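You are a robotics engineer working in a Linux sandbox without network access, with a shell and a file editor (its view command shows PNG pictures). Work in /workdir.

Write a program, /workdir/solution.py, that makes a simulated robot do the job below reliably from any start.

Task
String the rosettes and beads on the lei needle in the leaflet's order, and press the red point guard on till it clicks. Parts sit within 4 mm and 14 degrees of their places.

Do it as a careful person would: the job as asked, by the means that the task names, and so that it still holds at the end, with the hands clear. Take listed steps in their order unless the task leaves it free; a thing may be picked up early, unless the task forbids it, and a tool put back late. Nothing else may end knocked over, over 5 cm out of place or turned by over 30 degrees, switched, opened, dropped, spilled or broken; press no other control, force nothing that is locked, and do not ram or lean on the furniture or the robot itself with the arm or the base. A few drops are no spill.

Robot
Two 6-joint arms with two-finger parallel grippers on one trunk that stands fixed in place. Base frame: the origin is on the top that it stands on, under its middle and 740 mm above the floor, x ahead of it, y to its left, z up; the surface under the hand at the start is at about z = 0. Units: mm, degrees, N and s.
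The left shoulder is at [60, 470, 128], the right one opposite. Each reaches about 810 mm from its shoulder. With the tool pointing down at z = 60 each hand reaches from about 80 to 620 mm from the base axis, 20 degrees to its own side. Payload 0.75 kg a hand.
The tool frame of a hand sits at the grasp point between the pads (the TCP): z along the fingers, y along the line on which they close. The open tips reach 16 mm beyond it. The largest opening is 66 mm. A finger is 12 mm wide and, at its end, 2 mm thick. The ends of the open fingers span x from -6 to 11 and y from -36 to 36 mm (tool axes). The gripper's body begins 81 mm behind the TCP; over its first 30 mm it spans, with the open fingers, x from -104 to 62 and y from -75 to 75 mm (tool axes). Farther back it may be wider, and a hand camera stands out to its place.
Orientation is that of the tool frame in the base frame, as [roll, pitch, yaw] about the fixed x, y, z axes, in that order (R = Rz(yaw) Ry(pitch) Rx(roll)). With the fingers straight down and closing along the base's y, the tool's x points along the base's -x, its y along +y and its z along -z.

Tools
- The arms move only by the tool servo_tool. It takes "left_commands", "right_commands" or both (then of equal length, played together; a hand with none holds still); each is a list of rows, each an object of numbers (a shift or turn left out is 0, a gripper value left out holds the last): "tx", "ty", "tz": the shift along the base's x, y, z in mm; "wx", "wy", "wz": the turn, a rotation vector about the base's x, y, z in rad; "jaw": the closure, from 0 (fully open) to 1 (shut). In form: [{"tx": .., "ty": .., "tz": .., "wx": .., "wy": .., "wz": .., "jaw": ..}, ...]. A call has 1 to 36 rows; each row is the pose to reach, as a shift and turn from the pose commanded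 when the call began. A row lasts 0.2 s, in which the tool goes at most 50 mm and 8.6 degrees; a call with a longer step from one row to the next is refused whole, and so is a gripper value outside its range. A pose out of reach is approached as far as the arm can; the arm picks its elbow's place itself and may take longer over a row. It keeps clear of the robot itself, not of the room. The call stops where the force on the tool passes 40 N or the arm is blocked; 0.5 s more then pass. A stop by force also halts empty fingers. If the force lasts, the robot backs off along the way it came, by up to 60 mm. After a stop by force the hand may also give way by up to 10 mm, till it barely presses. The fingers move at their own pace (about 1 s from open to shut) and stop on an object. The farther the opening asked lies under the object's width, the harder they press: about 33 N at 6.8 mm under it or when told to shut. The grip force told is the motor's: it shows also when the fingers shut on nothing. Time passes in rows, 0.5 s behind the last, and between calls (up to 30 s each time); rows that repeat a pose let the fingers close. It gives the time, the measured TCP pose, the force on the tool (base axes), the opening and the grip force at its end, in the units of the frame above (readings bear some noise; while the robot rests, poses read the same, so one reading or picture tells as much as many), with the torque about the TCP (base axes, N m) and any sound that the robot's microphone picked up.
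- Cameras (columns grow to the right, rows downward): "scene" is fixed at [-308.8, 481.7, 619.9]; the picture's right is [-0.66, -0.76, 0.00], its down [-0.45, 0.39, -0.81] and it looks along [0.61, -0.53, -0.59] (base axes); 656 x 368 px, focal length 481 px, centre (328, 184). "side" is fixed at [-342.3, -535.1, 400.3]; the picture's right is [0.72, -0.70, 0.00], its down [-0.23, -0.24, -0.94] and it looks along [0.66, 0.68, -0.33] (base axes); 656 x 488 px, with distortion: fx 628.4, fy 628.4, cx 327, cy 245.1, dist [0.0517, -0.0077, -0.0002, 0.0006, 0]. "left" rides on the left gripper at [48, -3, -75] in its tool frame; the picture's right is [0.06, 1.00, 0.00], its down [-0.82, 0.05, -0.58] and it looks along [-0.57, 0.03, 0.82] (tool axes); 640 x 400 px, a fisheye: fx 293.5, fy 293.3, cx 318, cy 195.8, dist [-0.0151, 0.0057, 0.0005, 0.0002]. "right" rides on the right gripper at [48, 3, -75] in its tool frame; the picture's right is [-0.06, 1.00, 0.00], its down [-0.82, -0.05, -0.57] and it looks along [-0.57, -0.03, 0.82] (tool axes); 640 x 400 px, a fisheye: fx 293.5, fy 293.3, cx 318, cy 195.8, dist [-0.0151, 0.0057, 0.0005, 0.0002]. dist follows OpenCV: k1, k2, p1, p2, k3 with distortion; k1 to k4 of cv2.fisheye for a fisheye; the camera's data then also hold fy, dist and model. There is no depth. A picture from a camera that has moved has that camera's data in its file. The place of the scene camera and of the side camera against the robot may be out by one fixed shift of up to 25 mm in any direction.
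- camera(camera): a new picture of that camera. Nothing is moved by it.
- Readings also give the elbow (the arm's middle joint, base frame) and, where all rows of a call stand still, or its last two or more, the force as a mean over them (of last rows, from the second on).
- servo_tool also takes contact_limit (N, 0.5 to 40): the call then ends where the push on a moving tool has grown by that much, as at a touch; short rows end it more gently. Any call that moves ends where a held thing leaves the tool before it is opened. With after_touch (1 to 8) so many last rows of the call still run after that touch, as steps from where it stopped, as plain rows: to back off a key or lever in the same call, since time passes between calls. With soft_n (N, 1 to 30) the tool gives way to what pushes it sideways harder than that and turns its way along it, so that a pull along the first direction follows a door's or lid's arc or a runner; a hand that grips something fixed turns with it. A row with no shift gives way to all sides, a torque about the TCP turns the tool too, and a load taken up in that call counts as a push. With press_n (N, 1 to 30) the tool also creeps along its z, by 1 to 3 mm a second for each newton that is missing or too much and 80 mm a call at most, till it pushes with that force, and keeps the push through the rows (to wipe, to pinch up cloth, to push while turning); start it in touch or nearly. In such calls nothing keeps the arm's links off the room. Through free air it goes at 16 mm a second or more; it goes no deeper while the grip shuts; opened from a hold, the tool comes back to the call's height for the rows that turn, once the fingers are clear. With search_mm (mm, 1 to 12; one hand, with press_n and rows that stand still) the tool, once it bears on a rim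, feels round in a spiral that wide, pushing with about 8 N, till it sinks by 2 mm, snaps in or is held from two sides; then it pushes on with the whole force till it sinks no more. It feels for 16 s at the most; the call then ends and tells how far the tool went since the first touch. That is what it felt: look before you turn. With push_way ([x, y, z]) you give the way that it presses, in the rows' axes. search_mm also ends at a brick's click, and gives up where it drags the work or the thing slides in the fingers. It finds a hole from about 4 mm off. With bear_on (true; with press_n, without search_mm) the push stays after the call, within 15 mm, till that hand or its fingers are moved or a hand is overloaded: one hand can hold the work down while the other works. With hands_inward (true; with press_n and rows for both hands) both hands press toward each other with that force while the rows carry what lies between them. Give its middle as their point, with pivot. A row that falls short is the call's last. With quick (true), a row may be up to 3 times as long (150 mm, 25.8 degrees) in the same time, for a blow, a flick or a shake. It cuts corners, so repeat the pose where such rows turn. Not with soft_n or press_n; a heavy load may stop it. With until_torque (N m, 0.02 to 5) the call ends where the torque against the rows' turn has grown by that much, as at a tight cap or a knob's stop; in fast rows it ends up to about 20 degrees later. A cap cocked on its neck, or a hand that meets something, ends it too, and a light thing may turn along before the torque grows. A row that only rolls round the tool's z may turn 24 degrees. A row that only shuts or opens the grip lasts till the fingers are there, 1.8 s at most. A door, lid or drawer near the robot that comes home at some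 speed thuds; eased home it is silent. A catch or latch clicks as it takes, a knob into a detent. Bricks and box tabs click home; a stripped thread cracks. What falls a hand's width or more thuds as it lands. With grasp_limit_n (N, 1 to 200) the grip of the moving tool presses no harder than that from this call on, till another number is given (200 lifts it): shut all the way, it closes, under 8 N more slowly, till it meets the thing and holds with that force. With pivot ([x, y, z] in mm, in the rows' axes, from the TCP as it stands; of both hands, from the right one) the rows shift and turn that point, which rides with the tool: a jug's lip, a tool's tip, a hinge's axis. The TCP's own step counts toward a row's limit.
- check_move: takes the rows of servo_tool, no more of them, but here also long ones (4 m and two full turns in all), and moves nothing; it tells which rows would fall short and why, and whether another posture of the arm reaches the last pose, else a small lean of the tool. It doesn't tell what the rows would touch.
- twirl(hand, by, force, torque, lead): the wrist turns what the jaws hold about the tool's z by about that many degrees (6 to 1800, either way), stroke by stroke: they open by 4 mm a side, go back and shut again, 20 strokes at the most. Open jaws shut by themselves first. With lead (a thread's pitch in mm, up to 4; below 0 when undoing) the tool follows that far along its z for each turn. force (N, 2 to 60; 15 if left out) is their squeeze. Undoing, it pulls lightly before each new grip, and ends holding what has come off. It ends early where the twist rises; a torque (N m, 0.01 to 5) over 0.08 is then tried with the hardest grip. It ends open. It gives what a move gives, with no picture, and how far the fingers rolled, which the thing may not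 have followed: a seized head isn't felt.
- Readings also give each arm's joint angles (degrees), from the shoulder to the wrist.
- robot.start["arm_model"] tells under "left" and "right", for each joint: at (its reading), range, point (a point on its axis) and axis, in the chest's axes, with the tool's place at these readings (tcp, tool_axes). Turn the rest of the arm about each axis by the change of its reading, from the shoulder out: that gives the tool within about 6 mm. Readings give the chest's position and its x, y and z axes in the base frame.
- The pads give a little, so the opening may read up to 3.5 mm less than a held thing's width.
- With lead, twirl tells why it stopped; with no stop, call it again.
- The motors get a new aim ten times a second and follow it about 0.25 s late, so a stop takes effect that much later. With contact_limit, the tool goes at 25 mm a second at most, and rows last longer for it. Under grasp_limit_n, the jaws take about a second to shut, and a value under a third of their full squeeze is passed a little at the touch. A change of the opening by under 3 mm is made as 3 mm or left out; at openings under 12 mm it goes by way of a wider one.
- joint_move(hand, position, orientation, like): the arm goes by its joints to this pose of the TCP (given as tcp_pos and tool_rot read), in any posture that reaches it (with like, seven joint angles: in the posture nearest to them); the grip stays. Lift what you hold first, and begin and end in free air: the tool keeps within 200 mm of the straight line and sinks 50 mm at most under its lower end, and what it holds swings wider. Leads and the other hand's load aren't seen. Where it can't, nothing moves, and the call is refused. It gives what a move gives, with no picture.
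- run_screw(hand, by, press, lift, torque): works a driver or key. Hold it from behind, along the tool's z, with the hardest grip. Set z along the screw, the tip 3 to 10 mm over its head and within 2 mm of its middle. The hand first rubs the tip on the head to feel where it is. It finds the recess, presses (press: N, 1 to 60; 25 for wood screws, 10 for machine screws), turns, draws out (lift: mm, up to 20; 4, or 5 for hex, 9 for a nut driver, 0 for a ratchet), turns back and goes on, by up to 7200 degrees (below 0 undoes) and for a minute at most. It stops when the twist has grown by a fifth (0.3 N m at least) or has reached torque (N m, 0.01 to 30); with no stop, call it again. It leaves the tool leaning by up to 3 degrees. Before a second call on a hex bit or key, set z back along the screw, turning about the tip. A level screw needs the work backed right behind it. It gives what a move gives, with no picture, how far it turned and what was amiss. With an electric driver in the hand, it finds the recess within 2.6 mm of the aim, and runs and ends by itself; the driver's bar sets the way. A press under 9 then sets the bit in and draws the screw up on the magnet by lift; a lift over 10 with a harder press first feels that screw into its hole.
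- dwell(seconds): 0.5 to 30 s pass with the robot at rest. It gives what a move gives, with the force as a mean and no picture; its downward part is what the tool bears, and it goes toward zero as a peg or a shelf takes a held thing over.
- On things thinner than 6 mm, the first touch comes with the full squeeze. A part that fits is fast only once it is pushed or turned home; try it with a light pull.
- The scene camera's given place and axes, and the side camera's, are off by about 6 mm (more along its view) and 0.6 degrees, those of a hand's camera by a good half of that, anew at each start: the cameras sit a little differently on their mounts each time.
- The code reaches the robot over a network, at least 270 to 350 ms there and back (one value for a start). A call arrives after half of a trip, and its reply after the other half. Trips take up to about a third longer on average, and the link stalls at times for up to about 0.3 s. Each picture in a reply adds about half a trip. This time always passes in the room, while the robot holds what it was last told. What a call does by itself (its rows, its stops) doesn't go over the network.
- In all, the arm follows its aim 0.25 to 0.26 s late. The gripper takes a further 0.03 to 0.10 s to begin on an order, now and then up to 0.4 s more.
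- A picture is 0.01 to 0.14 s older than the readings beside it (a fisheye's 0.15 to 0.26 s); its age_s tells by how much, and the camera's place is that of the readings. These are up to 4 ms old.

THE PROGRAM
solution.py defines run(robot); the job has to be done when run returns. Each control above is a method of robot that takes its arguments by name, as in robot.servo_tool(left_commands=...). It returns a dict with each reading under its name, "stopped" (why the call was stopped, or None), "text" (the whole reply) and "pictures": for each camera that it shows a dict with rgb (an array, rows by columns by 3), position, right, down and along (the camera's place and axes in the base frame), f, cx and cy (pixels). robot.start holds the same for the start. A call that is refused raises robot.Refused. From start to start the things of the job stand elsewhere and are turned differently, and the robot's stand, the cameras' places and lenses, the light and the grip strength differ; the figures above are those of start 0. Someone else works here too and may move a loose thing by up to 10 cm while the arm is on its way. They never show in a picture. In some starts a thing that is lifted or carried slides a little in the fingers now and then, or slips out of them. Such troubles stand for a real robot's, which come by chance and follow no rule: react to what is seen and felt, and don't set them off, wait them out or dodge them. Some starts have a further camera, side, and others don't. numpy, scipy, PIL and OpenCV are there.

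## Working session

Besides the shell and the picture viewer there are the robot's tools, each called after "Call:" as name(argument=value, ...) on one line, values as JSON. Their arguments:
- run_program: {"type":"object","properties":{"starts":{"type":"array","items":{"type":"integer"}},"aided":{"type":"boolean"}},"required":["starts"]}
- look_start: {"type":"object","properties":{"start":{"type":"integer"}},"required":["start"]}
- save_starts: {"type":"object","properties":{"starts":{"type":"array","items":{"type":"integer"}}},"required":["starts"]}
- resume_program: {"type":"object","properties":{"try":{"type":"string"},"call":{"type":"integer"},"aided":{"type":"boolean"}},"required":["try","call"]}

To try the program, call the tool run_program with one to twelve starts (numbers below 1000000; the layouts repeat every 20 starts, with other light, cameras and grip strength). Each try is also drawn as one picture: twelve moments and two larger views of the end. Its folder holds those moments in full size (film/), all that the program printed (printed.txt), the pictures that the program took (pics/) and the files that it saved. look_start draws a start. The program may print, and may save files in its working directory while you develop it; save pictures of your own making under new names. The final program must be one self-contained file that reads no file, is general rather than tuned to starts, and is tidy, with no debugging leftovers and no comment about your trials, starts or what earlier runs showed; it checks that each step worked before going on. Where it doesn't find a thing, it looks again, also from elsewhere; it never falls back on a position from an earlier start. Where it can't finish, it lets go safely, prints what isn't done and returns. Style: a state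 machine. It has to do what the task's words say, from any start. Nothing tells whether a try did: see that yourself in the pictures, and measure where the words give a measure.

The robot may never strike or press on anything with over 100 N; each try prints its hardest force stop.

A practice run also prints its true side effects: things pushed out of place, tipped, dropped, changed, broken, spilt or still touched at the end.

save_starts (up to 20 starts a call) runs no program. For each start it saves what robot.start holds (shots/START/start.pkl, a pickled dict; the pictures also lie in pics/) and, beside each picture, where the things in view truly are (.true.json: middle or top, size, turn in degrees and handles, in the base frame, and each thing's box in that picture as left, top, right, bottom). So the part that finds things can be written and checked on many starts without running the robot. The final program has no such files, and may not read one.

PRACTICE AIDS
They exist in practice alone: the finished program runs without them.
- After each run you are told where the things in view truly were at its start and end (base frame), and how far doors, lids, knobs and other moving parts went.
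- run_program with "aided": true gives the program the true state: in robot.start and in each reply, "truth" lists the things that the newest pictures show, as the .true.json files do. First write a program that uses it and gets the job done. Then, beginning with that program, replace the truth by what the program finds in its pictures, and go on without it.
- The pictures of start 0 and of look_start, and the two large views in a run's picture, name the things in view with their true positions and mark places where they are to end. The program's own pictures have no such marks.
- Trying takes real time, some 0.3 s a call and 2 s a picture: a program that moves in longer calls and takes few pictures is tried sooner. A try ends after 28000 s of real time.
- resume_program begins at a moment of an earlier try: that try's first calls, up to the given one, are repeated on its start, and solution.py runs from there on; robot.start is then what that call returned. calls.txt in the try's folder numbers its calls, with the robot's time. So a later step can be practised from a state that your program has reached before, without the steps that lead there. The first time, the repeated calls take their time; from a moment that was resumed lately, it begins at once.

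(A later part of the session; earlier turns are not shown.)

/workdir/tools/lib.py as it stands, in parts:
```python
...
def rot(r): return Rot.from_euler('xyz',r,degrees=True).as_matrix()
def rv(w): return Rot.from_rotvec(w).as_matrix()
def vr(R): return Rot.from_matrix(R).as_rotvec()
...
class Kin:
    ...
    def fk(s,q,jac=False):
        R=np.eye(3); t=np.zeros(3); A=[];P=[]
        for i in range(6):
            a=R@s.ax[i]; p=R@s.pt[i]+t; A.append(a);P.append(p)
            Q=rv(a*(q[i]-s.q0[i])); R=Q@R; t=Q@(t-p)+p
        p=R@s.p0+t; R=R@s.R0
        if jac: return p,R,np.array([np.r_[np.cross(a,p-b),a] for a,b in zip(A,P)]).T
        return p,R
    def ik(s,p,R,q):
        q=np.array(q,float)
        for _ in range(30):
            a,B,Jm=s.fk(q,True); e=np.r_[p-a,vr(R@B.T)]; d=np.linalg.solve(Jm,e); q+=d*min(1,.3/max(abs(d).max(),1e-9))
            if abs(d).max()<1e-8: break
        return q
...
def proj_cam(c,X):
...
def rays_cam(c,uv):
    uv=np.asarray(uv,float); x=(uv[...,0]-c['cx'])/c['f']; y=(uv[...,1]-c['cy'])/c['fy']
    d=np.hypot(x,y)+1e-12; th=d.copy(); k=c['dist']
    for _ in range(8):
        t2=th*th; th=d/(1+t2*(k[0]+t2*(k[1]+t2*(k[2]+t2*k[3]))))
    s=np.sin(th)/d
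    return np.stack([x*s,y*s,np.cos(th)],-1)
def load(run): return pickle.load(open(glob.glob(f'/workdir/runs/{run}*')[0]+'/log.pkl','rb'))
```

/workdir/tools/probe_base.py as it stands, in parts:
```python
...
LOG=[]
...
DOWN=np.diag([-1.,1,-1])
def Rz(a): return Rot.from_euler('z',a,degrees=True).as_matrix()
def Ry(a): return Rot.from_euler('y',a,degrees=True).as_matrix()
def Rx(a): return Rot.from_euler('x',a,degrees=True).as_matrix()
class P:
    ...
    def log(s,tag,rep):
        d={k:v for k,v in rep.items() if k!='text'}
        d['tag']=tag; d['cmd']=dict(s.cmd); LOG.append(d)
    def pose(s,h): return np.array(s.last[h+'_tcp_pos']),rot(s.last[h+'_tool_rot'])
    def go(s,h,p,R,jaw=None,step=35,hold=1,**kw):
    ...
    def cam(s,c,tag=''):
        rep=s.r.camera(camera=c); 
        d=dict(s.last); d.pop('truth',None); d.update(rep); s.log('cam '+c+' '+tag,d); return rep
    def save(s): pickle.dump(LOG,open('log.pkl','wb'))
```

View /workdir/view/a.png

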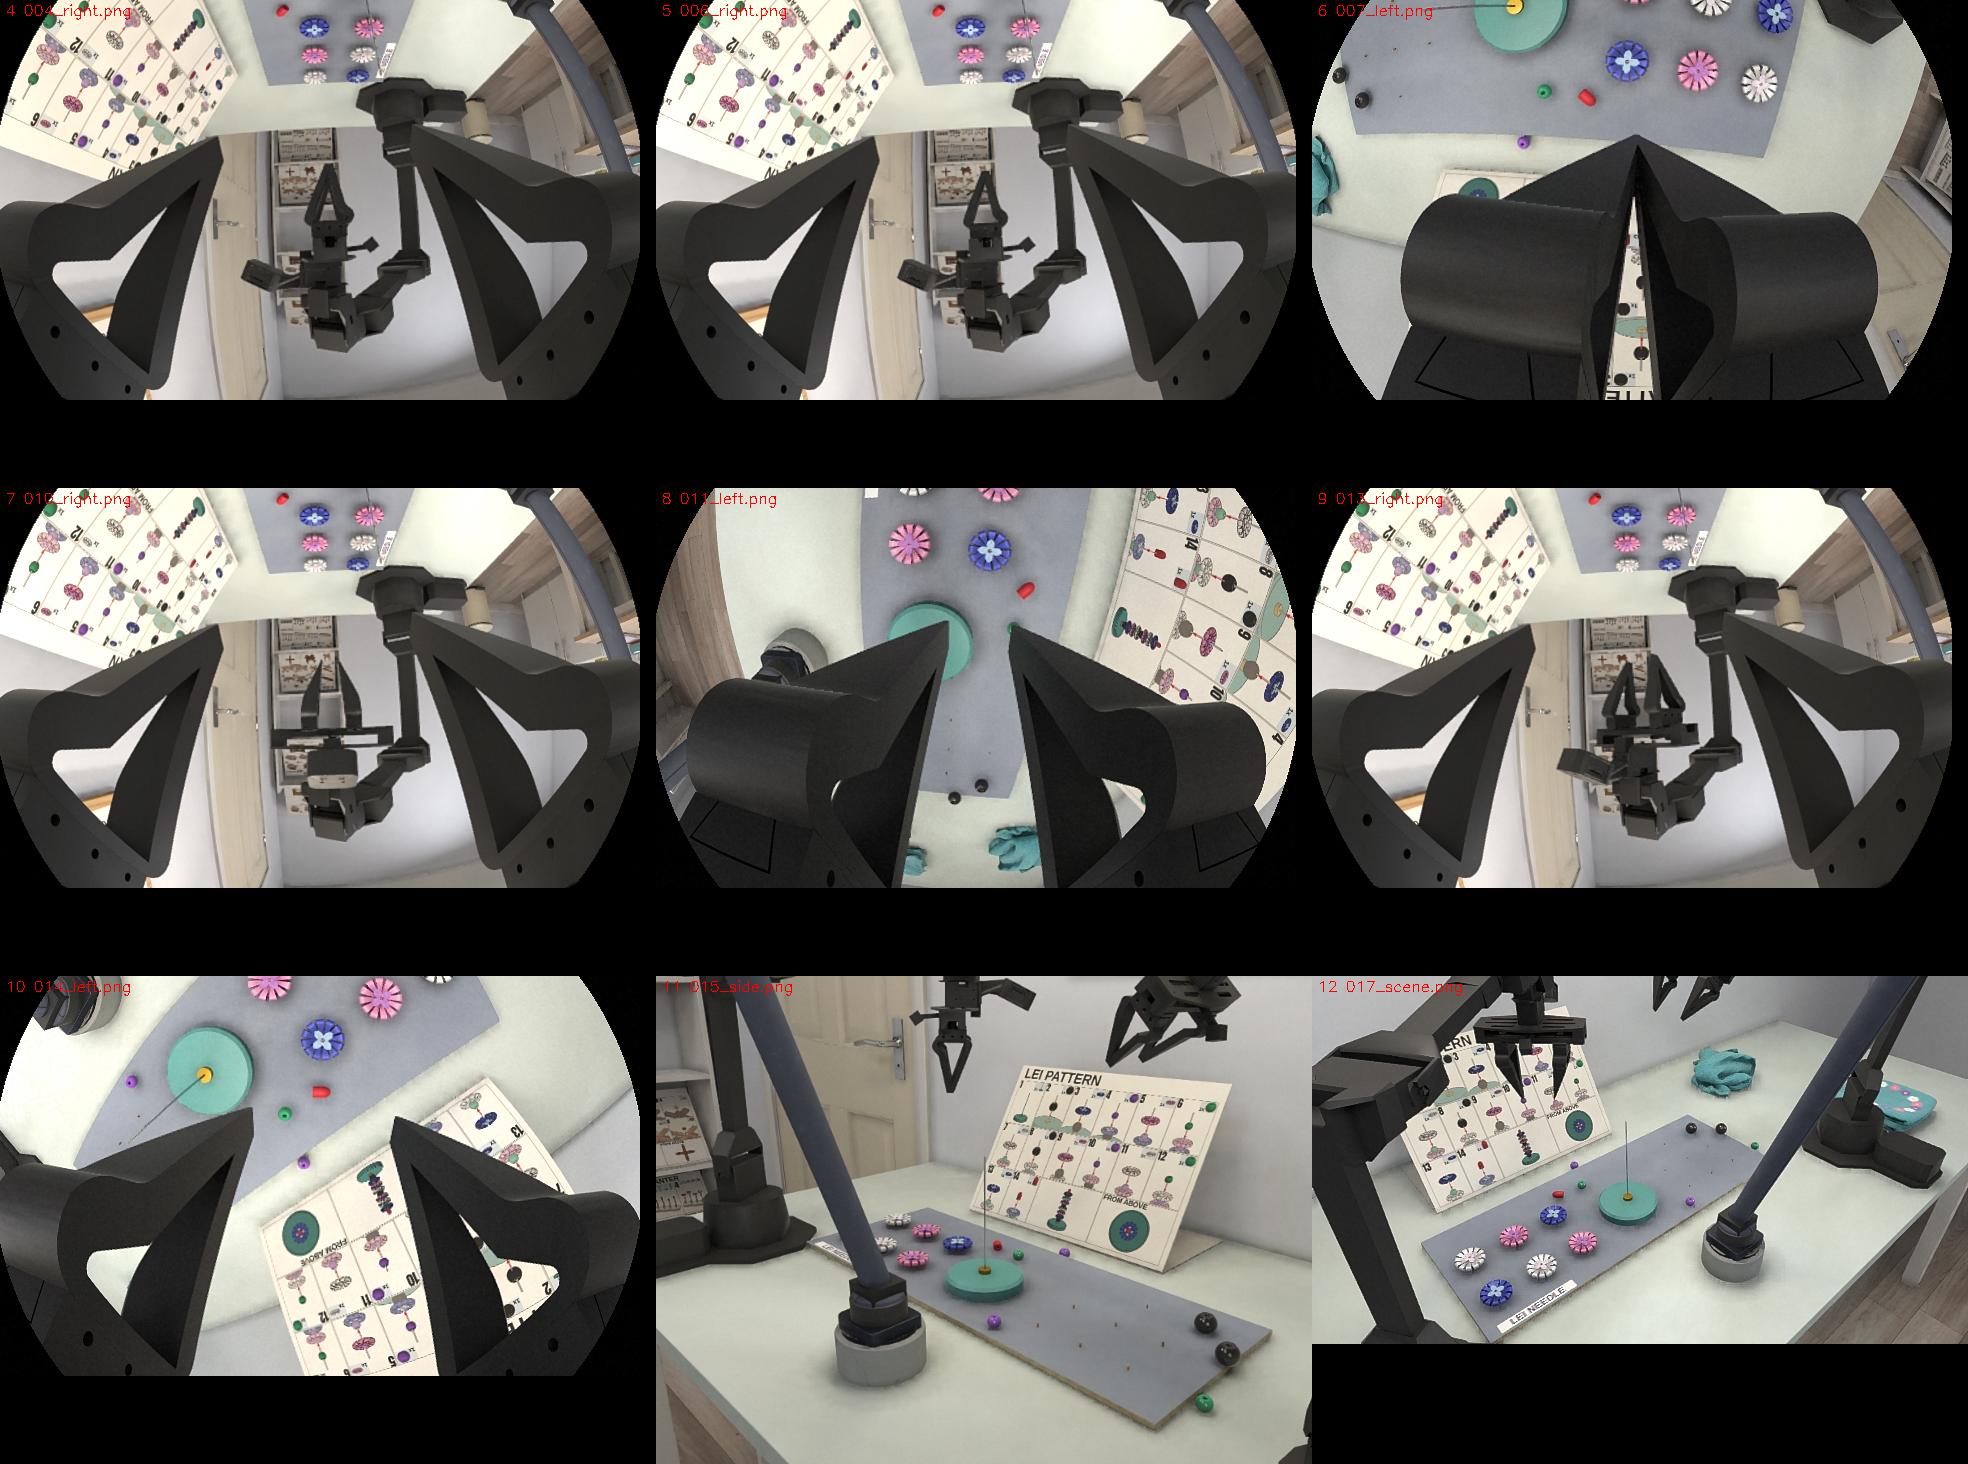

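```bash
cd /workdir; cat > tools/truepose.py <<'E'
from lib import *
from scipy.optimize import least_squares
import itertools
CORN=np.array(list(itertools.product([-.5,.5],repeat=3)))
def boxpose(c,things,verbose=False):
    T=[t for t in things if t.get('box') and ('rosette' in t['name'] or 'bead' in t['name']) and t['tilt'] in(0,180)]
    M0=np.array([c['right'],c['down'],c['along']]); u,_,v=np.linalg.svd(M0); M0=u@v
    H,W=c['rgb'].shape[:2]
    def res(x):
        M=M0@rv(x[3:]).T; p=c['position']+x[:3]; r=[]
        for t in T:
            P=(CORN*t['size'])@rv([0,0,np.radians(t['yaw'])]).T+t['centre']
            uv=proj_cam(c,(P-p)@M.T); b=np.r_[uv.min(0),uv.max(0)]; o=np.array(t['box'],float)
            r.append((b-o)*((o>0)&(o<[W,H,W,H])))
        return np.concatenate(r)
    s=least_squares(res,np.zeros(6),loss='soft_l1')
    if verbose:
        for t,r in zip(T,s.fun.reshape(-1,4)): print(t['name'],t['box'],r.round(1))
    return s.x,np.sqrt(np.mean(s.fun**2)),len(T)
if __name__=='__main__':
    L=load('002')
    e=[e for e in L if e['tag'].startswith('cam')]
    print(e[9]['truth'][:2] if isinstance(e[9]['truth'],list) else e[9]['truth'].keys())
    for i in (2,9): print(boxpose(e[i]['pictures']['left'],e[i]['truth'],True))
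E
cd tools; python3 truepose.py
```

```text
[{'name': 'large black bead', 'centre': [265.0, -276.0, 20.0], 'size': [27.0, 27.0, 22.0], 'yaw': 78.0, 'tilt': 0, 'foot_top_z': [9.0, 31.0]}, {'name': 'blue rosette', 'centre': [180.0, 335.0, 21.0], 'size': [48.0, 48.0, 8.0], 'yaw': -90.0, 'tilt': 0, 'foot_top_z': [17.0, 25.0]}]Traceback (most recent call last):
  File "/workdir/tools/truepose.py", line 24, in <module>
    for i in (2,9): print(boxpose(e[i]['pictures']['left'],e[i]['truth'],True))
                          ~~~~~~~^^^^^^^^^^^^^^^^^^^^^^^^^^^^^^^^^^^^^^^^^^^^^
  File "/workdir/tools/truepose.py", line 16, in boxpose
    s=least_squares(res,np.zeros(6),loss='soft_l1')
    return func(*args, **kwargs)
    vector_fun = VectorFunction(
        fun_wrapped,
    ...<6 lines>...
        workers=workers
    )
    self._update_fun()
    ~~~~~~~~~~~~~~~~^^
    self.f = self.fun_wrapped(xp_copy(self.x))
             ~~~~~~~~~~~~~~~~^^^^^^^^^^^^^^^^^
    return np.atleast_1d(self.fun(x))
                         ~~~~~~~~^^^
    return self.f(x, *self.args, **self.kwargs)
           ~~~~~~^^^^^^^^^^^^^^^^^^^^^^^^^^^^^^
  File "/workdir/tools/truepose.py", line 15, in res
    return np.concatenate(r)
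           ~~~~~~~~~~~~~~^^^
ValueError: need at least one array to concatenate
```

```bash
cd /workdir; cat tools/probe_base.py > solution.py; cat >> solution.py <<'E'
import sys; sys.path.insert(0,'/workdir/tools')
from lib import Kin,J
def run(robot):
    p=P(robot); rng=np.random.default_rng(1)
    st=np.array([t['centre'] for t in robot.start['truth'] if t['name']=='needle stand'][0]); o=np.r_[st[:2]-[210,50],0]
    p.go('right',[280,-330,300],DOWN)
    p.go('left',[230,260,260]+o,DOWN)
    for i in range(26):
        R=Rz(rng.uniform(-110,20))@Ry(rng.uniform(-10,28))@Rx(rng.uniform(-12,12))@DOWN
        p.go('left',[rng.uniform(200,270),rng.uniform(220,300),rng.uniform(80,200)]+o,R); p.cam('left','big')
    R=Rz(-50)@DOWN
    for i in range(16):
        p.go('left',np.array([250,240,90])+o+rng.uniform(-6,6,3),R); p.cam('left','small')
    p.go('left',[230,260,260]+o,DOWN)
    for i in range(14):
        R=Rz(rng.uniform(-110,-20))@Ry(rng.uniform(-5,10))@Rx(rng.uniform(-12,12))@DOWN
        p.go('left',[rng.uniform(180,300),rng.uniform(50,200),rng.uniform(245,280)]+o,R); p.cam('left','high')
    for i in range(6):
        p.go('left',*p.cmd['left'],hold=0)
    for i in range(6):
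        p.go('left',p.cmd['left'][0]+[0,0,.05],p.cmd['left'][1],hold=0)
    p.save()
E
```

```text
(no output)
```

Call:
run_program(starts=[0,5], aided=true)

```text
start 0: the program ran to its end; ended at 163 s after 127 calls; force stops 0; side effects: none; picture: runs/005_start0/film.png
truly, at the start (base frame, mm): large black bead middle [265.0, -276.0, 20.0], turned 78.0 degrees; blue rosette middle [180.0, 335.0, 21.0], turned -90.0 degrees; purple bead middle [137.0, -42.0, 16.0], turned 47.0 degrees; pink rosette middle [180.0, 175.0, 21.0], turned -90.0 degrees; green bead middle [181.0, -295.0, 7.0], turned 61.0 degrees; white rosette middle [180.0, 255.0, 21.0], turned -90.0 degrees; large black bead middle [312.0, -226.0, 20.0], turned -68.0 degrees; pink rosette middle [270.0, 255.0, 21.0], turned -90.0 degrees; purple bead middle [386.0, 50.0, 7.0], turned 171.0 degrees; white rosette middle [270.0, 335.0, 21.0], turned -90.0 degrees; green bead middle [313.0, 82.0, 16.0], turned -11.0 degrees; blue rosette middle [270.0, 175.0, 21.0], turned -90.0 degrees; point guard middle [319.0, 134.0, 16.0], turned 54.0 degrees; lei needle board middle [245.0, 50.0, 12.0], turned -90.0 degrees; needle stand middle [210.0, 50.0, 103.0], turned -90.0 degrees; lei leaflet middle [532.0, 117.0, 133.0], turned -90.0 degrees
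truly, at the end (base frame, mm): large black bead middle [265.0, -276.0, 20.0], turned 78.0 degrees; blue rosette middle [180.0, 335.0, 21.0], turned -90.0 degrees; purple bead middle [137.0, -42.0, 16.0], turned 47.0 degrees; pink rosette middle [180.0, 175.0, 21.0], turned -90.0 degrees; green bead middle [181.0, -295.0, 7.0], turned 61.0 degrees; white rosette middle [180.0, 255.0, 21.0], turned -90.0 degrees; large black bead middle [312.0, -226.0, 20.0], turned -68.0 degrees; pink rosette middle [270.0, 255.0, 21.0], turned -90.0 degrees; purple bead middle [386.0, 50.0, 7.0], turned 171.0 degrees; white rosette middle [270.0, 335.0, 21.0], turned -90.0 degrees; green bead middle [313.0, 82.0, 16.0], turned -11.0 degrees; blue rosette middle [270.0, 175.0, 21.0], turned -90.0 degrees; point guard middle [319.0, 134.0, 16.0], turned 54.0 degrees; needle stand middle [210.0, 50.0, 103.0], turned -90.0 degrees; lei needle board middle [245.0, 50.0, 12.0], turned -90.0 degrees; lei leaflet middle [532.0, 117.0, 133.0], turned -90.0 degrees
t t 122.4 cmd [266.1  91.4 249.7] err [-1.1  0.4 -1.7] [ 0.5  1.3 -0. ] F [-2.6, 4.1, -1.8] w 66.0 None []
left t 124.2 cmd [244.4 117.7 278.5] err [ 0.8 -3.  -2.9] [1.1 1.7 0.1] F [1.8, -3.8, 1.7] w 66.0 None []
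left t 128.1 cmd [281.4 190.8 245.8] err [-1.  -2.3 -3.1] [-0.1  0.8 -0.4] F [2.7, -2.6, 1.4] w 66.0 None []
left t 131.7 cmd [251.9  89.1 254.3] err [ 0.4  2.3 -1. ] [0.8 1.5 1. ] F [-2.3, 3.3, -1.0] w 66.0 None []
left t 133.9 cmd [258.1 141.  246.2] err [ 2.3 -1.3 -3.8] [ 0.6  1.7 -0.1] F [1.9, -3.0, 2.4] w 66.0 None []
left t 135.9 cmd [226.3  53.  247.9] err [-0.8  2.8  0.9] [0.1 0.8 0.2] F [-1.5, 3.4, -1.8] w 66.0 None []
left t 138.2 cmd [286.1  97.5 245.8] err [-0.4 -2.4 -6.4] [0.9 1.9 0.3] F [2.3, -3.4, 2.3] w 66.0 None []
left t 141.2 cmd [295.6 163.  256.8] err [-1.6 -2.5 -5.4] [ 0.3  0.8 -0.6] F [2.4, -2.3, 1.1] w 66.0 None []
left t 144.4 cmd [284.9 112.8 247.9] err [ 0.3  2.3 -1.1] [0.3 1.8 0.6] F [-1.7, 3.2, -1.6] w 66.0 None []
left t 148.0 cmd [193.6 119.9 248.2] err [ 4.1  0.  -4.7] [0.3 0.3 0.2] F [0.9, -2.7, 1.7] w 66.0 None []
left t 150.2 cmd [276.9 168.  277. ] err [-2.3 -0.5 -0.8] [-0.1  1.   0.4] F [-3.0, 2.1, -1.2] w 66.0 None []
left t 151.7 cmd [276.9 168.  277. ] err [-2.2 -0.6 -0.6] [-0.1  1.1  0.3] F [-1.5, 1.7, -1.9] w 66.0 None []
left t 152.7 cmd [276.9 168.  277. ] err [-2.  -0.6 -0.6] [-0.2  1.   0.3] F [-1.7, 1.0, -1.5] w 66.0 None []
left t 153.7 cmd [276.9 168.  277. ] err [-1.9 -0.6 -0.5] [-0.2  1.   0.3] F [-1.5, 1.6, -0.5] w 66.0 None []
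left t 154.7 cmd [276.9 168.  277. ] err [-1.9 -0.6 -0.4] [-0.2  1.   0.3] F [-1.1, 1.2, -1.8] w 66.0 None []
left t 155.6 cmd [276.9 168.  277. ] err [-1.8 -0.7 -0.4] [-0.2  1.   0.3] F [-1.0, 1.0, -1.8] w 66.0 None []
left t 156.6 cmd [276.9 168.  277. ] err [-1.8 -0.6 -0.2] [-0.2  1.   0.4] F [-2.0, 0.8, -1.9] w 66.0 None []
left t 157.6 cmd [276.9 168.  277.1] err [-1.7 -0.6 -0.3] [-0.2  1.   0.4] F [-1.2, 1.9, 0.2] w 66.0 None []
left t 158.6 cmd [276.9 168.  277.1] err [-0.9 -0.4 -0.1] [-0.3  1.   0.3] F [-2.1, 1.0, 0.0] w 66.0 None []
left t 159.6 cmd [276.9 168.  277.2] err [-0.9 -0.4 -0.2] [-0.3  1.   0.3] F [-1.1, 1.0, -0.6] w 66.0 None []
left t 160.6 cmd [276.9 168.  277.2] err [-0.8 -0.4 -0.2] [-0.3  1.   0.3] F [-0.4, 1.8, 0.0] w 66.0 None []
left t 161.6 cmd [276.9 168.  277.3] err [-0.7 -0.4 -0.4] [-0.3  1.   0.3] F [-1.3, 1.5, -1.0] w 66.0 None []
left t 162.6 cmd [276.9 168.  277.3] err [-0.7 -0.3 -0.3] [-0.2  1.   0.3] F [-1.6, 1.2, -0.5] w 66.0 None []

start 5: the program ran to its end; ended at 174 s after 127 calls; force stops 0; side effects: none; picture: runs/005_start5/film.png
truly, at the start (base frame, mm): large black bead middle [284.0, -320.0, 20.0], turned -108.0 degrees; blue rosette middle [180.0, 285.0, 21.0], turned -90.0 degrees; purple bead middle [84.0, 131.0, 7.0], turned 125.0 degrees; pink rosette middle [180.0, 125.0, 21.0], turned -90.0 degrees; green bead middle [154.0, -317.0, 16.0], turned -97.0 degrees; white rosette middle [180.0, 205.0, 21.0], turned -90.0 degrees; large black bead middle [334.0, -273.0, 20.0], turned 25.0 degrees; pink rosette middle [270.0, 205.0, 21.0], turned -90.0 degrees; purple bead middle [368.0, -163.0, 16.0], turned -47.0 degrees; white rosette middle [270.0, 285.0, 21.0], turned -90.0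 degrees; green bead middle [345.0, 48.0, 16.0], turned -77.0 degrees; blue rosette middle [270.0, 125.0, 21.0], turned -90.0 degrees; point guard middle [291.0, 38.0, 16.0], turned 32.0 degrees; lei leaflet middle [508.0, -83.0, 133.0], turned -93.0 degrees; lei needle board middle [245.0, 0.0, 12.0], turned -90.0 degrees; needle stand middle [210.0, 0.0, 103.0], turned -90.0 degrees
truly, at the end (base frame, mm): large black bead middle [284.0, -320.0, 20.0], turned -108.0 degrees; blue rosette middle [180.0, 285.0, 21.0], turned -90.0 degrees; purple bead middle [84.0, 131.0, 7.0], turned 125.0 degrees; pink rosette middle [180.0, 125.0, 21.0], turned -90.0 degrees; green bead middle [154.0, -317.0, 16.0], turned -97.0 degrees; white rosette middle [180.0, 205.0, 21.0], turned -90.0 degrees; large black bead middle [334.0, -273.0, 20.0], turned 25.0 degrees; pink rosette middle [270.0, 205.0, 21.0], turned -90.0 degrees; purple bead middle [368.0, -163.0, 16.0], turned -47.0 degrees; white rosette middle [270.0, 285.0, 21.0], turned -90.0 degrees; green bead middle [345.0, 48.0, 16.0], turned -77.0 degrees; blue rosette middle [270.0, 125.0, 21.0], turned -90.0 degrees; point guard middle [291.0, 38.0, 16.0], turned 32.0 degrees; needle stand middle [210.0, 0.0, 103.0], turned -90.0 degrees; lei needle board middle [245.0, 0.0, 12.0], turned -90.0 degrees; lei leaflet middle [508.0, -83.0, 133.0], turned -93.0 degrees
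 F [-2.2, 4.8, -2.5] w 66.0 None []
left t 130.6 cmd [266.1  41.4 249.7] err [-0.5  0.2  2.2] [-0.   1.4 -0.1] F [0.6, 0.5, -0.1] w 66.0 None []
left t 132.7 cmd [244.4  67.7 278.5] err [ 3.1 -3.7 -5.7] [1.3 2.2 0.6] F [3.1, -4.5, 2.0] w 66.0 None []
left t 136.7 cmd [281.4 140.8 245.8] err [-0.8 -3.9 -1.6] [ 0.1  0.6 -0.7] F [1.8, -3.7, 1.5] w 66.0 None []
left t 140.6 cmd [251.9  39.1 254.3] err [ 1.9 -0.9 -0.2] [0.7 1.8 0.9] F [-3.5, 5.2, -2.3] w 66.0 None []
left t 143.0 cmd [258.1  91.  246.2] err [ 1.6 -1.6 -4.5] [ 0.8  1.9 -0.1] F [1.8, -3.5, 2.0] w 66.0 None []
left t 145.3 cmd [226.3   3.  247.9] err [ 3.2  1.4 -0.3] [0.1 1.1 0.3] F [-1.5, 2.0, 0.5] w 66.0 None []
left t 147.6 cmd [286.1  47.5 245.8] err [-1.3 -4.2 -9.2] [1.  2.1 0.3] F [2.8, -5.0, 2.1] w 66.0 None []
left t 150.7 cmd [295.6 113.  256.8] err [-0.8 -3.9 -2.8] [ 0.   0.8 -0.6] F [2.3, -3.5, 1.9] w 66.0 None []
left t 154.2 cmd [284.9  62.8 247.9] err [2.  1.6 0.1] [0.8 2.  0.9] F [-2.4, 4.5, -2.5] w 66.0 None []
left t 157.9 cmd [193.6  69.9 248.2] err [ 3.8 -1.1 -4.3] [0.4 0.3 0.1] F [2.1, -3.4, 1.2] w 66.0 None []
left t 160.4 cmd [276.9 118.  277. ] err [-0.9  1.6  1.2] [0.1 0.9 0.5] F [-1.4, 3.3, -1.5] w 66.0 None []
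left t 161.9 cmd [276.9 118.  277. ] err [-0.8  1.5  1.3] [0.1 0.9 0.5] F [-1.8, 2.8, -2.4] w 66.0 None []
left t 163.0 cmd [276.9 118.  277. ] err [-0.7  1.4  1.4] [0.1 1.  0.5] F [-2.2, 3.8, -2.2] w 66.0 None []
left t 164.0 cmd [276.9 118.  277. ] err [-0.6  1.3  1.5] [0.1 1.  0.5] F [-1.4, 2.0, -2.4] w 66.0 None []
left t 165.1 cmd [276.9 118.  277. ] err [-0.6  1.3  1.6] [0.1 1.  0.5] F [-1.7, 1.7, -1.5] w 66.0 None []
left t 166.1 cmd [276.9 118.  277. ] err [-0.5  1.2  1.7] [-0.   0.9  0.5] F [-0.5, 1.8, -1.8] w 66.0 None []
left t 167.2 cmd [276.9 118.  277. ] err [-0.4  1.2  1.7] [-0.   0.9  0.5] F [-2.6, 2.5, -1.5] w 66.0 None []
left t 168.3 cmd [276.9 118.  277.1] err [-0.1  0.6  1.7] [0.1 0.9 0.4] F [-2.2, 3.2, -2.1] w 66.0 None []
left t 169.4 cmd [276.9 118.  277.1] err [0.  0.4 1.9] [0.  0.9 0.4] F [-1.2, 2.5, -2.3] w 66.0 None []
left t 170.5 cmd [276.9 118.  277.2] err [ 0.9 -0.3  2.3] [0.  0.9 0.4] F [-2.5, 2.6, -2.1] w 66.0 None []
left t 171.6 cmd [276.9 118.  277.2] err [ 1.  -0.5  2.4] [0.  0.9 0.3] F [-1.8, 1.3, -1.3] w 66.0 None []
left t 172.7 cmd [276.9 118.  277.3] err [ 1.  -0.5  2.4] [0.  0.9 0.3] F [-1.3, 1.7, -0.9] w 66.0 None []
left t 173.7 cmd [276.9 118.  277.3] err [ 1.1 -0.6  2.4] [0.  0.9 0.3] F [-1.0, 0.1, 0.4] w 66.0 None []
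```

```bash
cd /workdir; cat > tools/calib.py <<'E'
from lib import *
from scipy.optimize import least_squares
from scipy import ndimage as ni
def ortho(M):
    u,_,v=np.linalg.svd(M); return u@v
def views(run):
    L=load(run); V=[]
    for e in L:
        if e['tag'].startswith('cam'):
            h=e['tag'].split()[1]; c=e['pictures'][h]
            V.append(dict(c=c,h=h,tag=e['tag'].split()[-1],p=np.array(e[h+'_tcp_pos']),R=rot(e[h+'_tool_rot']),q=np.radians(e[h+'_joint angles'])[J],F=e[h+'_force'],cmd=e['cmd'][h],
                 C=np.array(c['position']),M=ortho(np.array([c['right'],c['down'],c['along']]))))
    return L,V
def rect(v,C,M,P,half,res):
    g=np.arange(-half,half+res/2,res); X,Y=np.meshgrid(g,g); W=np.stack([X+P[0],Y+P[1],X*0+P[2]],-1)
    uv=proj_cam(v['c'],(W-C)@M.T).astype(np.float32)
    return cv2.remap(v['c']['rgb'],uv[...,0],uv[...,1],cv2.INTER_CUBIC).astype(np.float32),g
def hole(v,C,M,P,reach):
    res=.125 if reach<4 else .25
    im,g=rect(v,C,M,P,reach+6,res); gr=np.log(im.mean(2)+10)
    k=np.arange(-5,5.01,res); r=np.hypot(*np.meshgrid(k,k)); a=np.exp(-((r-1.7)/.5)**2); b=np.exp(-((r-3.3)/.6)**2)
    s=cv2.filter2D(gr,-1,(b/b.sum()-a/a.sum()).astype(np.float32)); n=int(6/res); s=s[n:-n,n:-n]; g=g[n:-n]
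    i,j=np.unravel_index(s.argmax(),s.shape)
    if min(i,j)==0 or max(i,j)==len(g)-1: return None,0
    f=lambda a,b,c:.5*(a-c)/(a-2*b+c)
    Q=P+[g[j]+res*f(*s[i,j-1:j+2]),g[i]+res*f(*s[i-1:i+2,j]),0]
    return proj_cam(v['c'],(Q-C)@M.T),s[i,j]
def blobs(v):
    hsv=cv2.cvtColor(v['c']['rgb'],cv2.COLOR_RGB2HSV); H,S,Vv=[hsv[...,i].astype(int) for i in range(3)]
    out={}
    for n,m in dict(blue=(abs(H-116)<12)&(S>95)&(Vv>50),pink=(abs(H-160)<16)&(S>70)&(Vv>70)).items():
        m=cv2.morphologyEx(m.astype(np.uint8),cv2.MORPH_CLOSE,np.ones((7,7),np.uint8)); m=ni.binary_fill_holes(m).astype(np.uint8)
        k,lab,st,ce=cv2.connectedComponentsWithStats(m); out[n]=[(ce[i],st[i,4]) for i in range(1,k) if st[i,4]>300]
    return out
if __name__=='__main__':
  for run in ('005_start0','005_start5'):
    L,V=views(run); T=[t for t in L[0]['truth'] if 'rosette' in t['name']]
    PT=np.array([t['centre'][:2]+[25.] for t in T]); obs=[]
    for vi,v in enumerate(V):
        B=blobs(v); uv=proj_cam(v['c'],(PT-v['C'])@v['M'].T); a=[];b=[]
        for t,u,P in zip(T,uv,PT):
            d=np.linalg.norm(P-v['C']); area=np.pi*(24*293/d)**2*abs(P[2]-v['C'][2])/d
            for ce,ar in B.get(t['name'].split()[0],[]):
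                if np.linalg.norm(ce-u)<50 and .8<ar/area<1.35: a.append(rays_cam(v['c'],ce)); b.append(v['M']@(P-[0,0,2]-v['C'])/d)
        if not a: continue
        D=Rot.align_vectors(a+[v['M']@[0,0,-1.]+np.mean(a,0)-np.mean(b,0),np.cross(a[0],[0,1,0])],b+[v['M']@[0,0,-1.],np.cross(b[0],[0,1,0])],weights=[1]*len(a)+[.02,.02])[0].as_matrix()
        M=D@v['M']
        for ti,P in enumerate(PT):
            u,s=hole(v,v['C'],M,P,7)
            if u is not None and s>.3: obs.append((vi,ti,*u,s))
    pickle.dump((PT,np.array(obs)),open(f'/tmp/obs_{run}.pkl','wb')); print(run,len(V),len(obs))
E
cat > tools/calfit.py <<'E'
from calib import *
for run in ('005_start0','005_start5'):
    L,V=views(run); PT,obs=pickle.load(open(f'/tmp/obs_{run}.pkl','rb')); K=Kin(L[0],'left')
    # camera mount from readings
    Rc=ortho(sum(v['R'].T@v['M'].T for v in V)); tc=np.mean([v['R'].T@(v['C']-v['p']) for v in V],0)
    print('mount',tc,np.std([v['R'].T@(v['C']-v['p']) for v in V],0),np.degrees(np.std([vr(Rc.T@v['R'].T@v['M'].T) for v in V],0)))
    for v in V:
        R=v['M'].T@Rc.T; v['q']=K.ik(v['C']-R@tc,R,v['q']); v['J']=K.fk(v['q'],True)[2]; v['qc']=K.ik(*v['cmd'],v['q'])
    def fit(model,n,obs,x0=None):
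        vi=obs[:,0].astype(int); ti=obs[:,1].astype(int)
        def res(x):
            P=[model(x,v) for v in V]; C=np.array([p[0] for p in P]); M=np.array([p[1] for p in P])
            return np.r_[(proj_cam(V[0]['c'],np.einsum('nij,nj->ni',M[vi],PT[ti]-C[vi]))-obs[:,2:4]).ravel(),x*.02]
        s=least_squares(res,np.zeros(n) if x0 is None else x0,loss='cauchy',f_scale=1.); r=np.linalg.norm(s.fun[:-n].reshape(-1,2),axis=1)
        return s.x,r
    def mount(p,R,x): return p+R@(tc+x[:3]),(R@rv(np.radians(x[3:6]))@Rc).T
    def m0(x,v): return mount(v['p'],v['R'],x)
    def m1(x,v): return mount(*K.fk(v['q']+np.radians(x[6:12])),x)
    def grav(v):
        J=v['J']; p,R=K.fk(v['q']); w=p-R[:,2]*200
        g=np.zeros(6)
        for m,l in ((1,110.),):
            c=p-R[:,2]*l
            g+=m*(J[2]+np.cross(J[3:].T,c-p)[:,2])
        return g/300
    for v in V: v['g']=grav(v)
    def m2(x,v): return mount(*K.fk(v['q']+np.radians(x[6:12]+x[12:18]*v['g'])),x)
    x=None
    for name,m,n in (('mount',m0,6),('offs',m1,12),('offs+grav',m2,18)):
        x,r=fit(m,n,obs,None if x is None else np.r_[x,np.zeros(n-len(x))]); print(name,np.percentile(r,[25,50,75,90]),x.round(2))
    obs2=[]
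    for vi,v in enumerate(V):
        C,M=m2(x,v)
        for ti,P in enumerate(PT):
            u,s=hole(v,C,M,P,3.5)
            if u is not None and s>.35: obs2.append((vi,ti,*u,s))
    obs2=np.array(obs2); x,r=fit(m2,18,obs2,x); print(len(obs2),np.percentile(r,[25,50,75,90]),x.round(2))
    pickle.dump((PT,obs2,[{k:w for k,w in v.items() if k!='c'} for v in V],V[0]['c'],K,tc,Rc,x),open(f'/tmp/fit_{run}.pkl','wb'))
E
cd tools; python3 calib.py; time python3 calfit.py
```

```text
005_start0 56 221
005_start5 56 177
mount [ 47.712  -2.114 -74.937] [0.454 0.334 0.206] [0.041 0.035 0.054]
mount [0.693 3.371 6.666 8.806] [-2.42 -2.21  5.19 -1.09  0.23 -2.21]
offs [0.315 0.492 0.778 4.   ] [-2.91 -1.83  5.34  0.06 -0.11 -0.66  0.25  0.41 -0.46 -1.13  0.89  2.29]
offs+grav [0.308 0.449 0.69  4.286] [-3.1  -1.74  6.67  0.11 -0.06 -0.67  0.27  0.77 -0.14 -1.15  1.07  2.3   0.    0.58  0.43 -0.5  -1.5   0.02]
210 [0.277 0.419 0.626 1.107] [-2.96 -1.76  6.79  0.11 -0.11 -0.72  0.27  0.75 -0.22 -1.15  1.1   2.25 -0.    0.56  0.37 -0.5  -1.48 -0.24]
mount [ 48.139  -3.556 -74.795] [0.48  0.302 0.218] [0.048 0.038 0.054]
mount [ 0.46   2.923  6.941 12.712] [-2.15 -1.74  6.58  0.7  -1.11 -0.36]
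offs [ 0.276  0.493  1.153 12.136] [-2.62 -0.01  5.31  0.12 -0.27  0.17 -0.19 -0.08  0.26  0.84 -0.71  0.01]
offs+grav [ 0.268  0.464  0.98  11.96 ] [-2.7  -0.16  6.7   0.03 -0.21  0.27 -0.23 -0.57  0.56  0.88 -0.6   0.06  0.   -0.23  0.36 -1.85 -1.16 -0.32]
138 [0.207 0.354 0.539 0.741] [-2.71 -0.41  6.52 -0.07 -0.2   0.38 -0.26 -0.54  0.51  0.91 -0.67  0.15  0.   -0.2   0.24 -1.87 -0.89 -0.36]
real	0m6.345s
user	0m6.054s
sys	0m0.476s
```

```bash
cd /workdir/tools; cat > calfit2.py <<'E'
from calib import *
for run in ('005_start0','005_start5'):
    PT,obs,V,c,K,tc,Rc,x=pickle.load(open(f'/tmp/fit_{run}.pkl','rb'))
    A=np.vstack([np.hstack([v['R'],np.eye(3)]) for v in V]); b=np.concatenate([v['C']-v['p'] for v in V]); s=np.linalg.lstsq(A,b,rcond=None)[0]
    print(s,np.std((A@s-b).reshape(-1,3),0))
    def mount(p,R,x): return p+R@(tc+x[:3]),(R@rv(np.radians(x[3:6]))@Rc).T
    def m2(x,v): return mount(*K.fk(v['q']+np.radians(x[6:12]+x[12:18]*v['g'])),x)
    for vi,v in enumerate(V):
        if v['tag']!='small': continue
        C,M=m2(x,v); o=obs[obs[:,0]==vi]; r=proj_cam(c,(PT[o[:,1].astype(int)]-C)@M.T)-o[:,2:4]
        print(vi,np.degrees(v['q']-v['qc']).round(1),' '.join(f"{int(t)}:{a[0]:5.2f},{a[1]:5.2f}" for t,a in zip(o[:,1],r)))
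E
python3 calfit2.py
```

```text
[ 47.961  -2.818 -74.643   0.873   0.296   0.247] [0.184 0.174 0.171]
26 [-1.3 -1.1  0.2  1.1  0.5 -1.1] 1:-0.02,-0.07 2:-0.94, 0.82 3:-0.04,-0.23 4:-0.47,-0.11 5: 0.09,-0.36
27 [-0.5 -1.   1.2  1.1  0.2 -1. ] 1:-0.32, 0.30 3:-0.28, 0.32 4:-0.35, 0.51 5: 0.12, 0.31
28 [-0.6 -0.7  0.   1.1  0.6 -1.1] 1:-0.29, 0.21 2:-1.26, 2.05 3: 0.00, 0.67 4:-0.40, 0.20 5:-0.02, 0.19
29 [-1.  -0.3  0.6  1.1  0.5 -1.3] 1: 0.11,-0.01 2: 0.16,-0.45 3: 0.35, 0.20 4:-0.38, 0.38 5: 0.12, 0.15
30 [-0.5 -0.1 -0.1  1.1  0.7 -1. ] 1:-0.33,-0.17 2:-0.33,-0.50 3:-0.06,-0.14 4:-0.26,-0.23 5:-0.03,-0.23
31 [-0.8 -1.   0.3  1.1  0.7 -1.2] 1: 0.18,-0.07 3: 0.04,-0.20 4:-0.46, 0.20 5: 0.07,-0.14
32 [-0.9 -1.   0.2  1.1  0.7 -1.4] 1:-0.22, 0.33 2: 5.05, 4.64 3:-0.01, 0.35 4:-0.19, 0.52 5: 0.32, 0.29
33 [-0.5 -0.  -0.2  1.1  0.6 -1. ] 1:-0.21, 0.09 3:-0.16,-0.12 4:-0.41,-0.12 5: 0.11,-0.12
34 [-0.8 -1.1  0.9  1.1  0.6 -1.3] 1:-0.22,-0.35 3: 0.01,-0.26 4:-0.21,-0.30 5: 0.12,-0.41
35 [-1.2 -1.2  1.1  1.1  0.4 -1.7] 1: 0.22,-0.22 2: 8.83,-1.96 3: 0.16,-0.46 4:-0.41, 0.04 5: 0.31,-0.45
36 [-0.7 -0.3  1.1  1.1  0.3 -1.2] 1: 0.18, 0.02 3: 0.12,-0.02 4:-0.57, 0.12 5: 0.15,-0.35
37 [-0.6 -0.2  0.2  1.1  0.5 -1.1] 1: 0.14,-0.01 2: 0.10,-1.25 3: 0.22,-0.12 4:-0.27, 0.29 5: 0.27,-0.21
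38 [-1.2 -0.7  0.1  1.1  0.5 -1.7] 1:-0.29, 0.30 3:-0.03, 0.22 4:-0.36, 0.26 5: 0.21, 0.16
39 [-1.2 -0.9  1.1  1.1  0.2 -1.6] 1:-0.05,-0.11 2: 0.01,-1.11 3: 0.19,-0.17 4:-0.08,-0.11 5: 0.11, 0.05
40 [-1.2 -0.6  0.8  1.1  0.4 -1.5] 1:-0.01, 0.15 2:-0.14,-0.31 3:-0.10,-0.08 4:-0.64, 0.22 5: 0.05, 0.12
41 [-0.5 -0.1  0.3  1.1  0.5 -0.9] 1:-0.14,-0.04 2:-0.17,-0.30 3: 0.05, 0.03 4:-0.30, 0.02 5: 0.25,-0.15
[ 47.955  -2.872 -74.429  -0.748  -0.376   0.413] [0.204 0.21  0.218]
26 [-1.  -0.9 -0.5  1.4  0.9 -0.9] 3: 0.22, 0.06 4: 0.18,-0.16 5:-0.13, 0.31
27 [-0.3 -0.9  0.5  1.4  0.8 -0.8] 1: 0.07,-0.29 2: 5.05,-1.33 3:-0.52,-0.06 4:-0.53,-0.09 5:-0.34, 0.21
28 [-0.4 -0.7 -0.5  1.4  1.  -0.9] 1:-0.09, 0.26 3:-0.16, 0.68 4:-0.27, 0.37 5:-0.25, 0.76
29 [-1.  -0.3  0.1  1.3  0.8 -1.4] 1: 0.14,-0.66 3: 0.06,-0.55 4:-0.02,-0.39 5:-0.01,-0.41
30 [-0.5  0.1 -0.6  1.3  1.  -0.9] 1: 0.30,-0.00 3:-0.03, 0.30 4: 0.04, 0.19 5: 0.01, 0.04
31 [-0.6 -1.1 -0.1  1.3  1.  -1.1] 1: 0.31,-0.30 2:-0.32, 2.07 3:-0.09,-0.25 4:-0.02,-0.06 5: 0.19,-0.12
32 [-0.8 -1.2 -0.2  1.3  1.1 -1.2] 1: 0.23,-0.33 2: 6.24,-1.45 3:-0.24, 0.01 4:-0.34,-0.15 5:-0.08,-0.14
33 [-0.1 -0.3 -0.3  1.1  0.9 -0.6] 1: 0.17,-0.04 3: 0.25, 0.25 4: 0.12, 0.17 5: 0.11, 0.17
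34 [-0.4 -1.2  0.6  1.1  0.7 -0.9] 1:-0.12,-0.81 2:-0.77, 0.76 3:-0.18,-0.54 4: 0.21,-0.47 5:-0.18,-0.24
35 [-0.5 -1.   0.5  1.1  0.7 -1. ] 1: 0.30, 0.13 3: 0.11, 0.48 4: 0.16, 0.31 5: 0.02, 0.30
36 [-0.1 -0.1  0.6  1.1  0.7 -0.6] 1: 0.47,-0.44 2: 7.76,-3.35 3: 0.34,-0.44 4: 0.45,-0.17 5: 0.26,-0.10
37 [-0.2  0.2 -0.6  1.1  1.  -0.6] 1: 0.10,-0.31 2:-0.27, 0.09 3: 0.03,-0.09 4: 0.14,-0.19 5: 0.06, 0.11
38 [-0.7 -0.3 -0.3  1.1  0.8 -1.1] 1: 0.03,-0.03 2:-0.70, 2.16 3:-0.33, 0.18 4:-0.27, 0.13 5:-0.25, 0.21
39 [-0.9 -0.6  0.6  1.1  0.6 -1.2] 1: 0.20,-0.05 3:-0.27, 0.15 4:-0.19, 0.11 5:-0.14, 0.11
40 [-0.8 -0.4  0.4  1.1  0.6 -1.2] 1: 0.56,-0.39 3:-0.11,-0.18 4:-0.12,-0.04 5: 0.06,-0.16
41 [-0.1 -0.1 -0.3  1.1  0.7 -0.5] 1: 0.26, 0.21 3:-0.07, 0.52 4: 0.17, 0.60 5: 0.19, 0.48
```

```bash
cd /workdir; sed -i 's/^        print(h,.t.,rep.*$/        if VERB: print(h,rep["time_s"],"cmd",p.round(1),"err",(q-p).round(1),"F",rep[h+"_force"],"w",rep[h+"_grip_width"],rep["stopped"])/; s/^LOG=\[\]/LOG=[]; VERB=False/' tools/probe_base.py; cat tools/probe_base.py > solution.py; cat >> solution.py <<'E'
import sys; sys.path.insert(0,'/workdir/tools')
from lib import Kin,J
def run(robot):
    p=P(robot); k=Kin(robot.start,'left'); f=open('out.txt','w')
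    def pr(*a): print(*a,file=f,flush=True)
    p.go('right',[280,-330,300],DOWN)
    p.go('left',[230,200,270],DOWN)
    for a in (20,60,100,140): p.go('left',[230,200,270],Rz(a)@Ry(30*a/140)@DOWN,hold=0)
    R=Rz(140)@Ry(30)@DOWN
    p.go('left',[210,50,240],R); p.cam('left'); pr(p.last['text']); pr(p.last.keys())
    p.go('left',[230,50,240],R); p.cam('left')
    p.go('left',[230,80,240],R); p.cam('left')
    q=np.radians(p.last['left_joint angles'])[J]; qc=k.ik(*p.cmd['left'],q)
    def meas(): return k.ik(*p.pose('left'),q)
    for d in [1.]+[.04]*16:
        qc[0]+=np.radians(d); p.go('left',*k.fk(qc),hold=0); pr('J1',d,'q',np.degrees(meas()).round(2),'lag',np.degrees(meas()-qc).round(2))
    p.go('left',[290,60,250],R)
    for d in [12]+[1]*10+[3]*6:
        p.go('left',p.cmd['left'][0]-[0,0,d],R,hold=0); qc=k.ik(*p.cmd['left'],q); pr('z',d,p.pose('left')[0],'lag',np.degrees(meas()-qc).round(2))
    for d in [3]*6:
        p.go('left',p.cmd['left'][0]-[0,0,d],R,hold=0,step=.5); qc=k.ik(*p.cmd['left'],q); pr('zslow',d,p.pose('left')[0],'lag',np.degrees(meas()-qc).round(2))
    # push the needle with the outside of a shut finger
    y=R[:,1]; c=np.array([210,50,185.])
    p.go('left',c+y*25*np.sign(y[0]),R,jaw=1,hold=5)
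    for d in range(20,-21,-4):
        p.go('left',c+y*d*np.sign(y[0]),R); p.cam('left')
        pr(d,p.pose('left')[0],p.last['left_force'],p.last['stopped'],[(t['centre'],t['tilt']) for t in LOG[-1]['truth'] if 'stand' in t['name']])
    p.go('left',c+y*25*np.sign(y[0]),R)
    p.save()
E
```

```text
(no output)
```

Call:
run_program(starts=[0], aided=true)

```text
start 0: the program ran to its end; ended at 84 s after 77 calls; force stops 0; side effects: none; picture: runs/006_start0/film.png
truly, at the start (base frame, mm): large black bead middle [265.0, -276.0, 20.0], turned 78.0 degrees; blue rosette middle [180.0, 335.0, 21.0], turned -90.0 degrees; purple bead middle [137.0, -42.0, 16.0], turned 47.0 degrees; pink rosette middle [180.0, 175.0, 21.0], turned -90.0 degrees; green bead middle [181.0, -295.0, 7.0], turned 61.0 degrees; white rosette middle [180.0, 255.0, 21.0], turned -90.0 degrees; large black bead middle [312.0, -226.0, 20.0], turned -68.0 degrees; pink rosette middle [270.0, 255.0, 21.0], turned -90.0 degrees; purple bead middle [386.0, 50.0, 7.0], turned 171.0 degrees; white rosette middle [270.0, 335.0, 21.0], turned -90.0 degrees; green bead middle [313.0, 82.0, 16.0], turned -11.0 degrees; blue rosette middle [270.0, 175.0, 21.0], turned -90.0 degrees; point guard middle [319.0, 134.0, 16.0], turned 54.0 degrees; lei needle board middle [245.0, 50.0, 12.0], turned -90.0 degrees; needle stand middle [210.0, 50.0, 103.0], turned -90.0 degrees; lei leaflet middle [532.0, 117.0, 133.0], turned -90.0 degrees
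truly, at the end (base frame, mm): large black bead middle [265.0, -276.0, 20.0], turned 78.0 degrees; blue rosette middle [180.0, 335.0, 21.0], turned -90.0 degrees; purple bead middle [137.0, -42.0, 16.0], turned 47.0 degrees; pink rosette middle [180.0, 175.0, 21.0], turned -90.0 degrees; green bead middle [181.0, -295.0, 7.0], turned 61.0 degrees; white rosette middle [180.0, 255.0, 21.0], turned -90.0 degrees; large black bead middle [312.0, -226.0, 20.0], turned -68.0 degrees; pink rosette middle [270.0, 255.0, 21.0], turned -90.0 degrees; purple bead middle [386.0, 50.0, 7.0], turned 171.0 degrees; white rosette middle [270.0, 335.0, 21.0], turned -90.0 degrees; green bead middle [313.0, 82.0, 16.0], turned -11.0 degrees; blue rosette middle [270.0, 175.0, 21.0], turned -90.0 degrees; point guard middle [319.0, 134.0, 16.0], turned 54.0 degrees; needle stand middle [210.0, 50.0, 103.0], turned -90.0 degrees; lei needle board middle [245.0, 50.0, 12.0], turned -90.0 degrees; lei leaflet middle [532.0, 117.0, 133.0], turned -90.0 degrees
```

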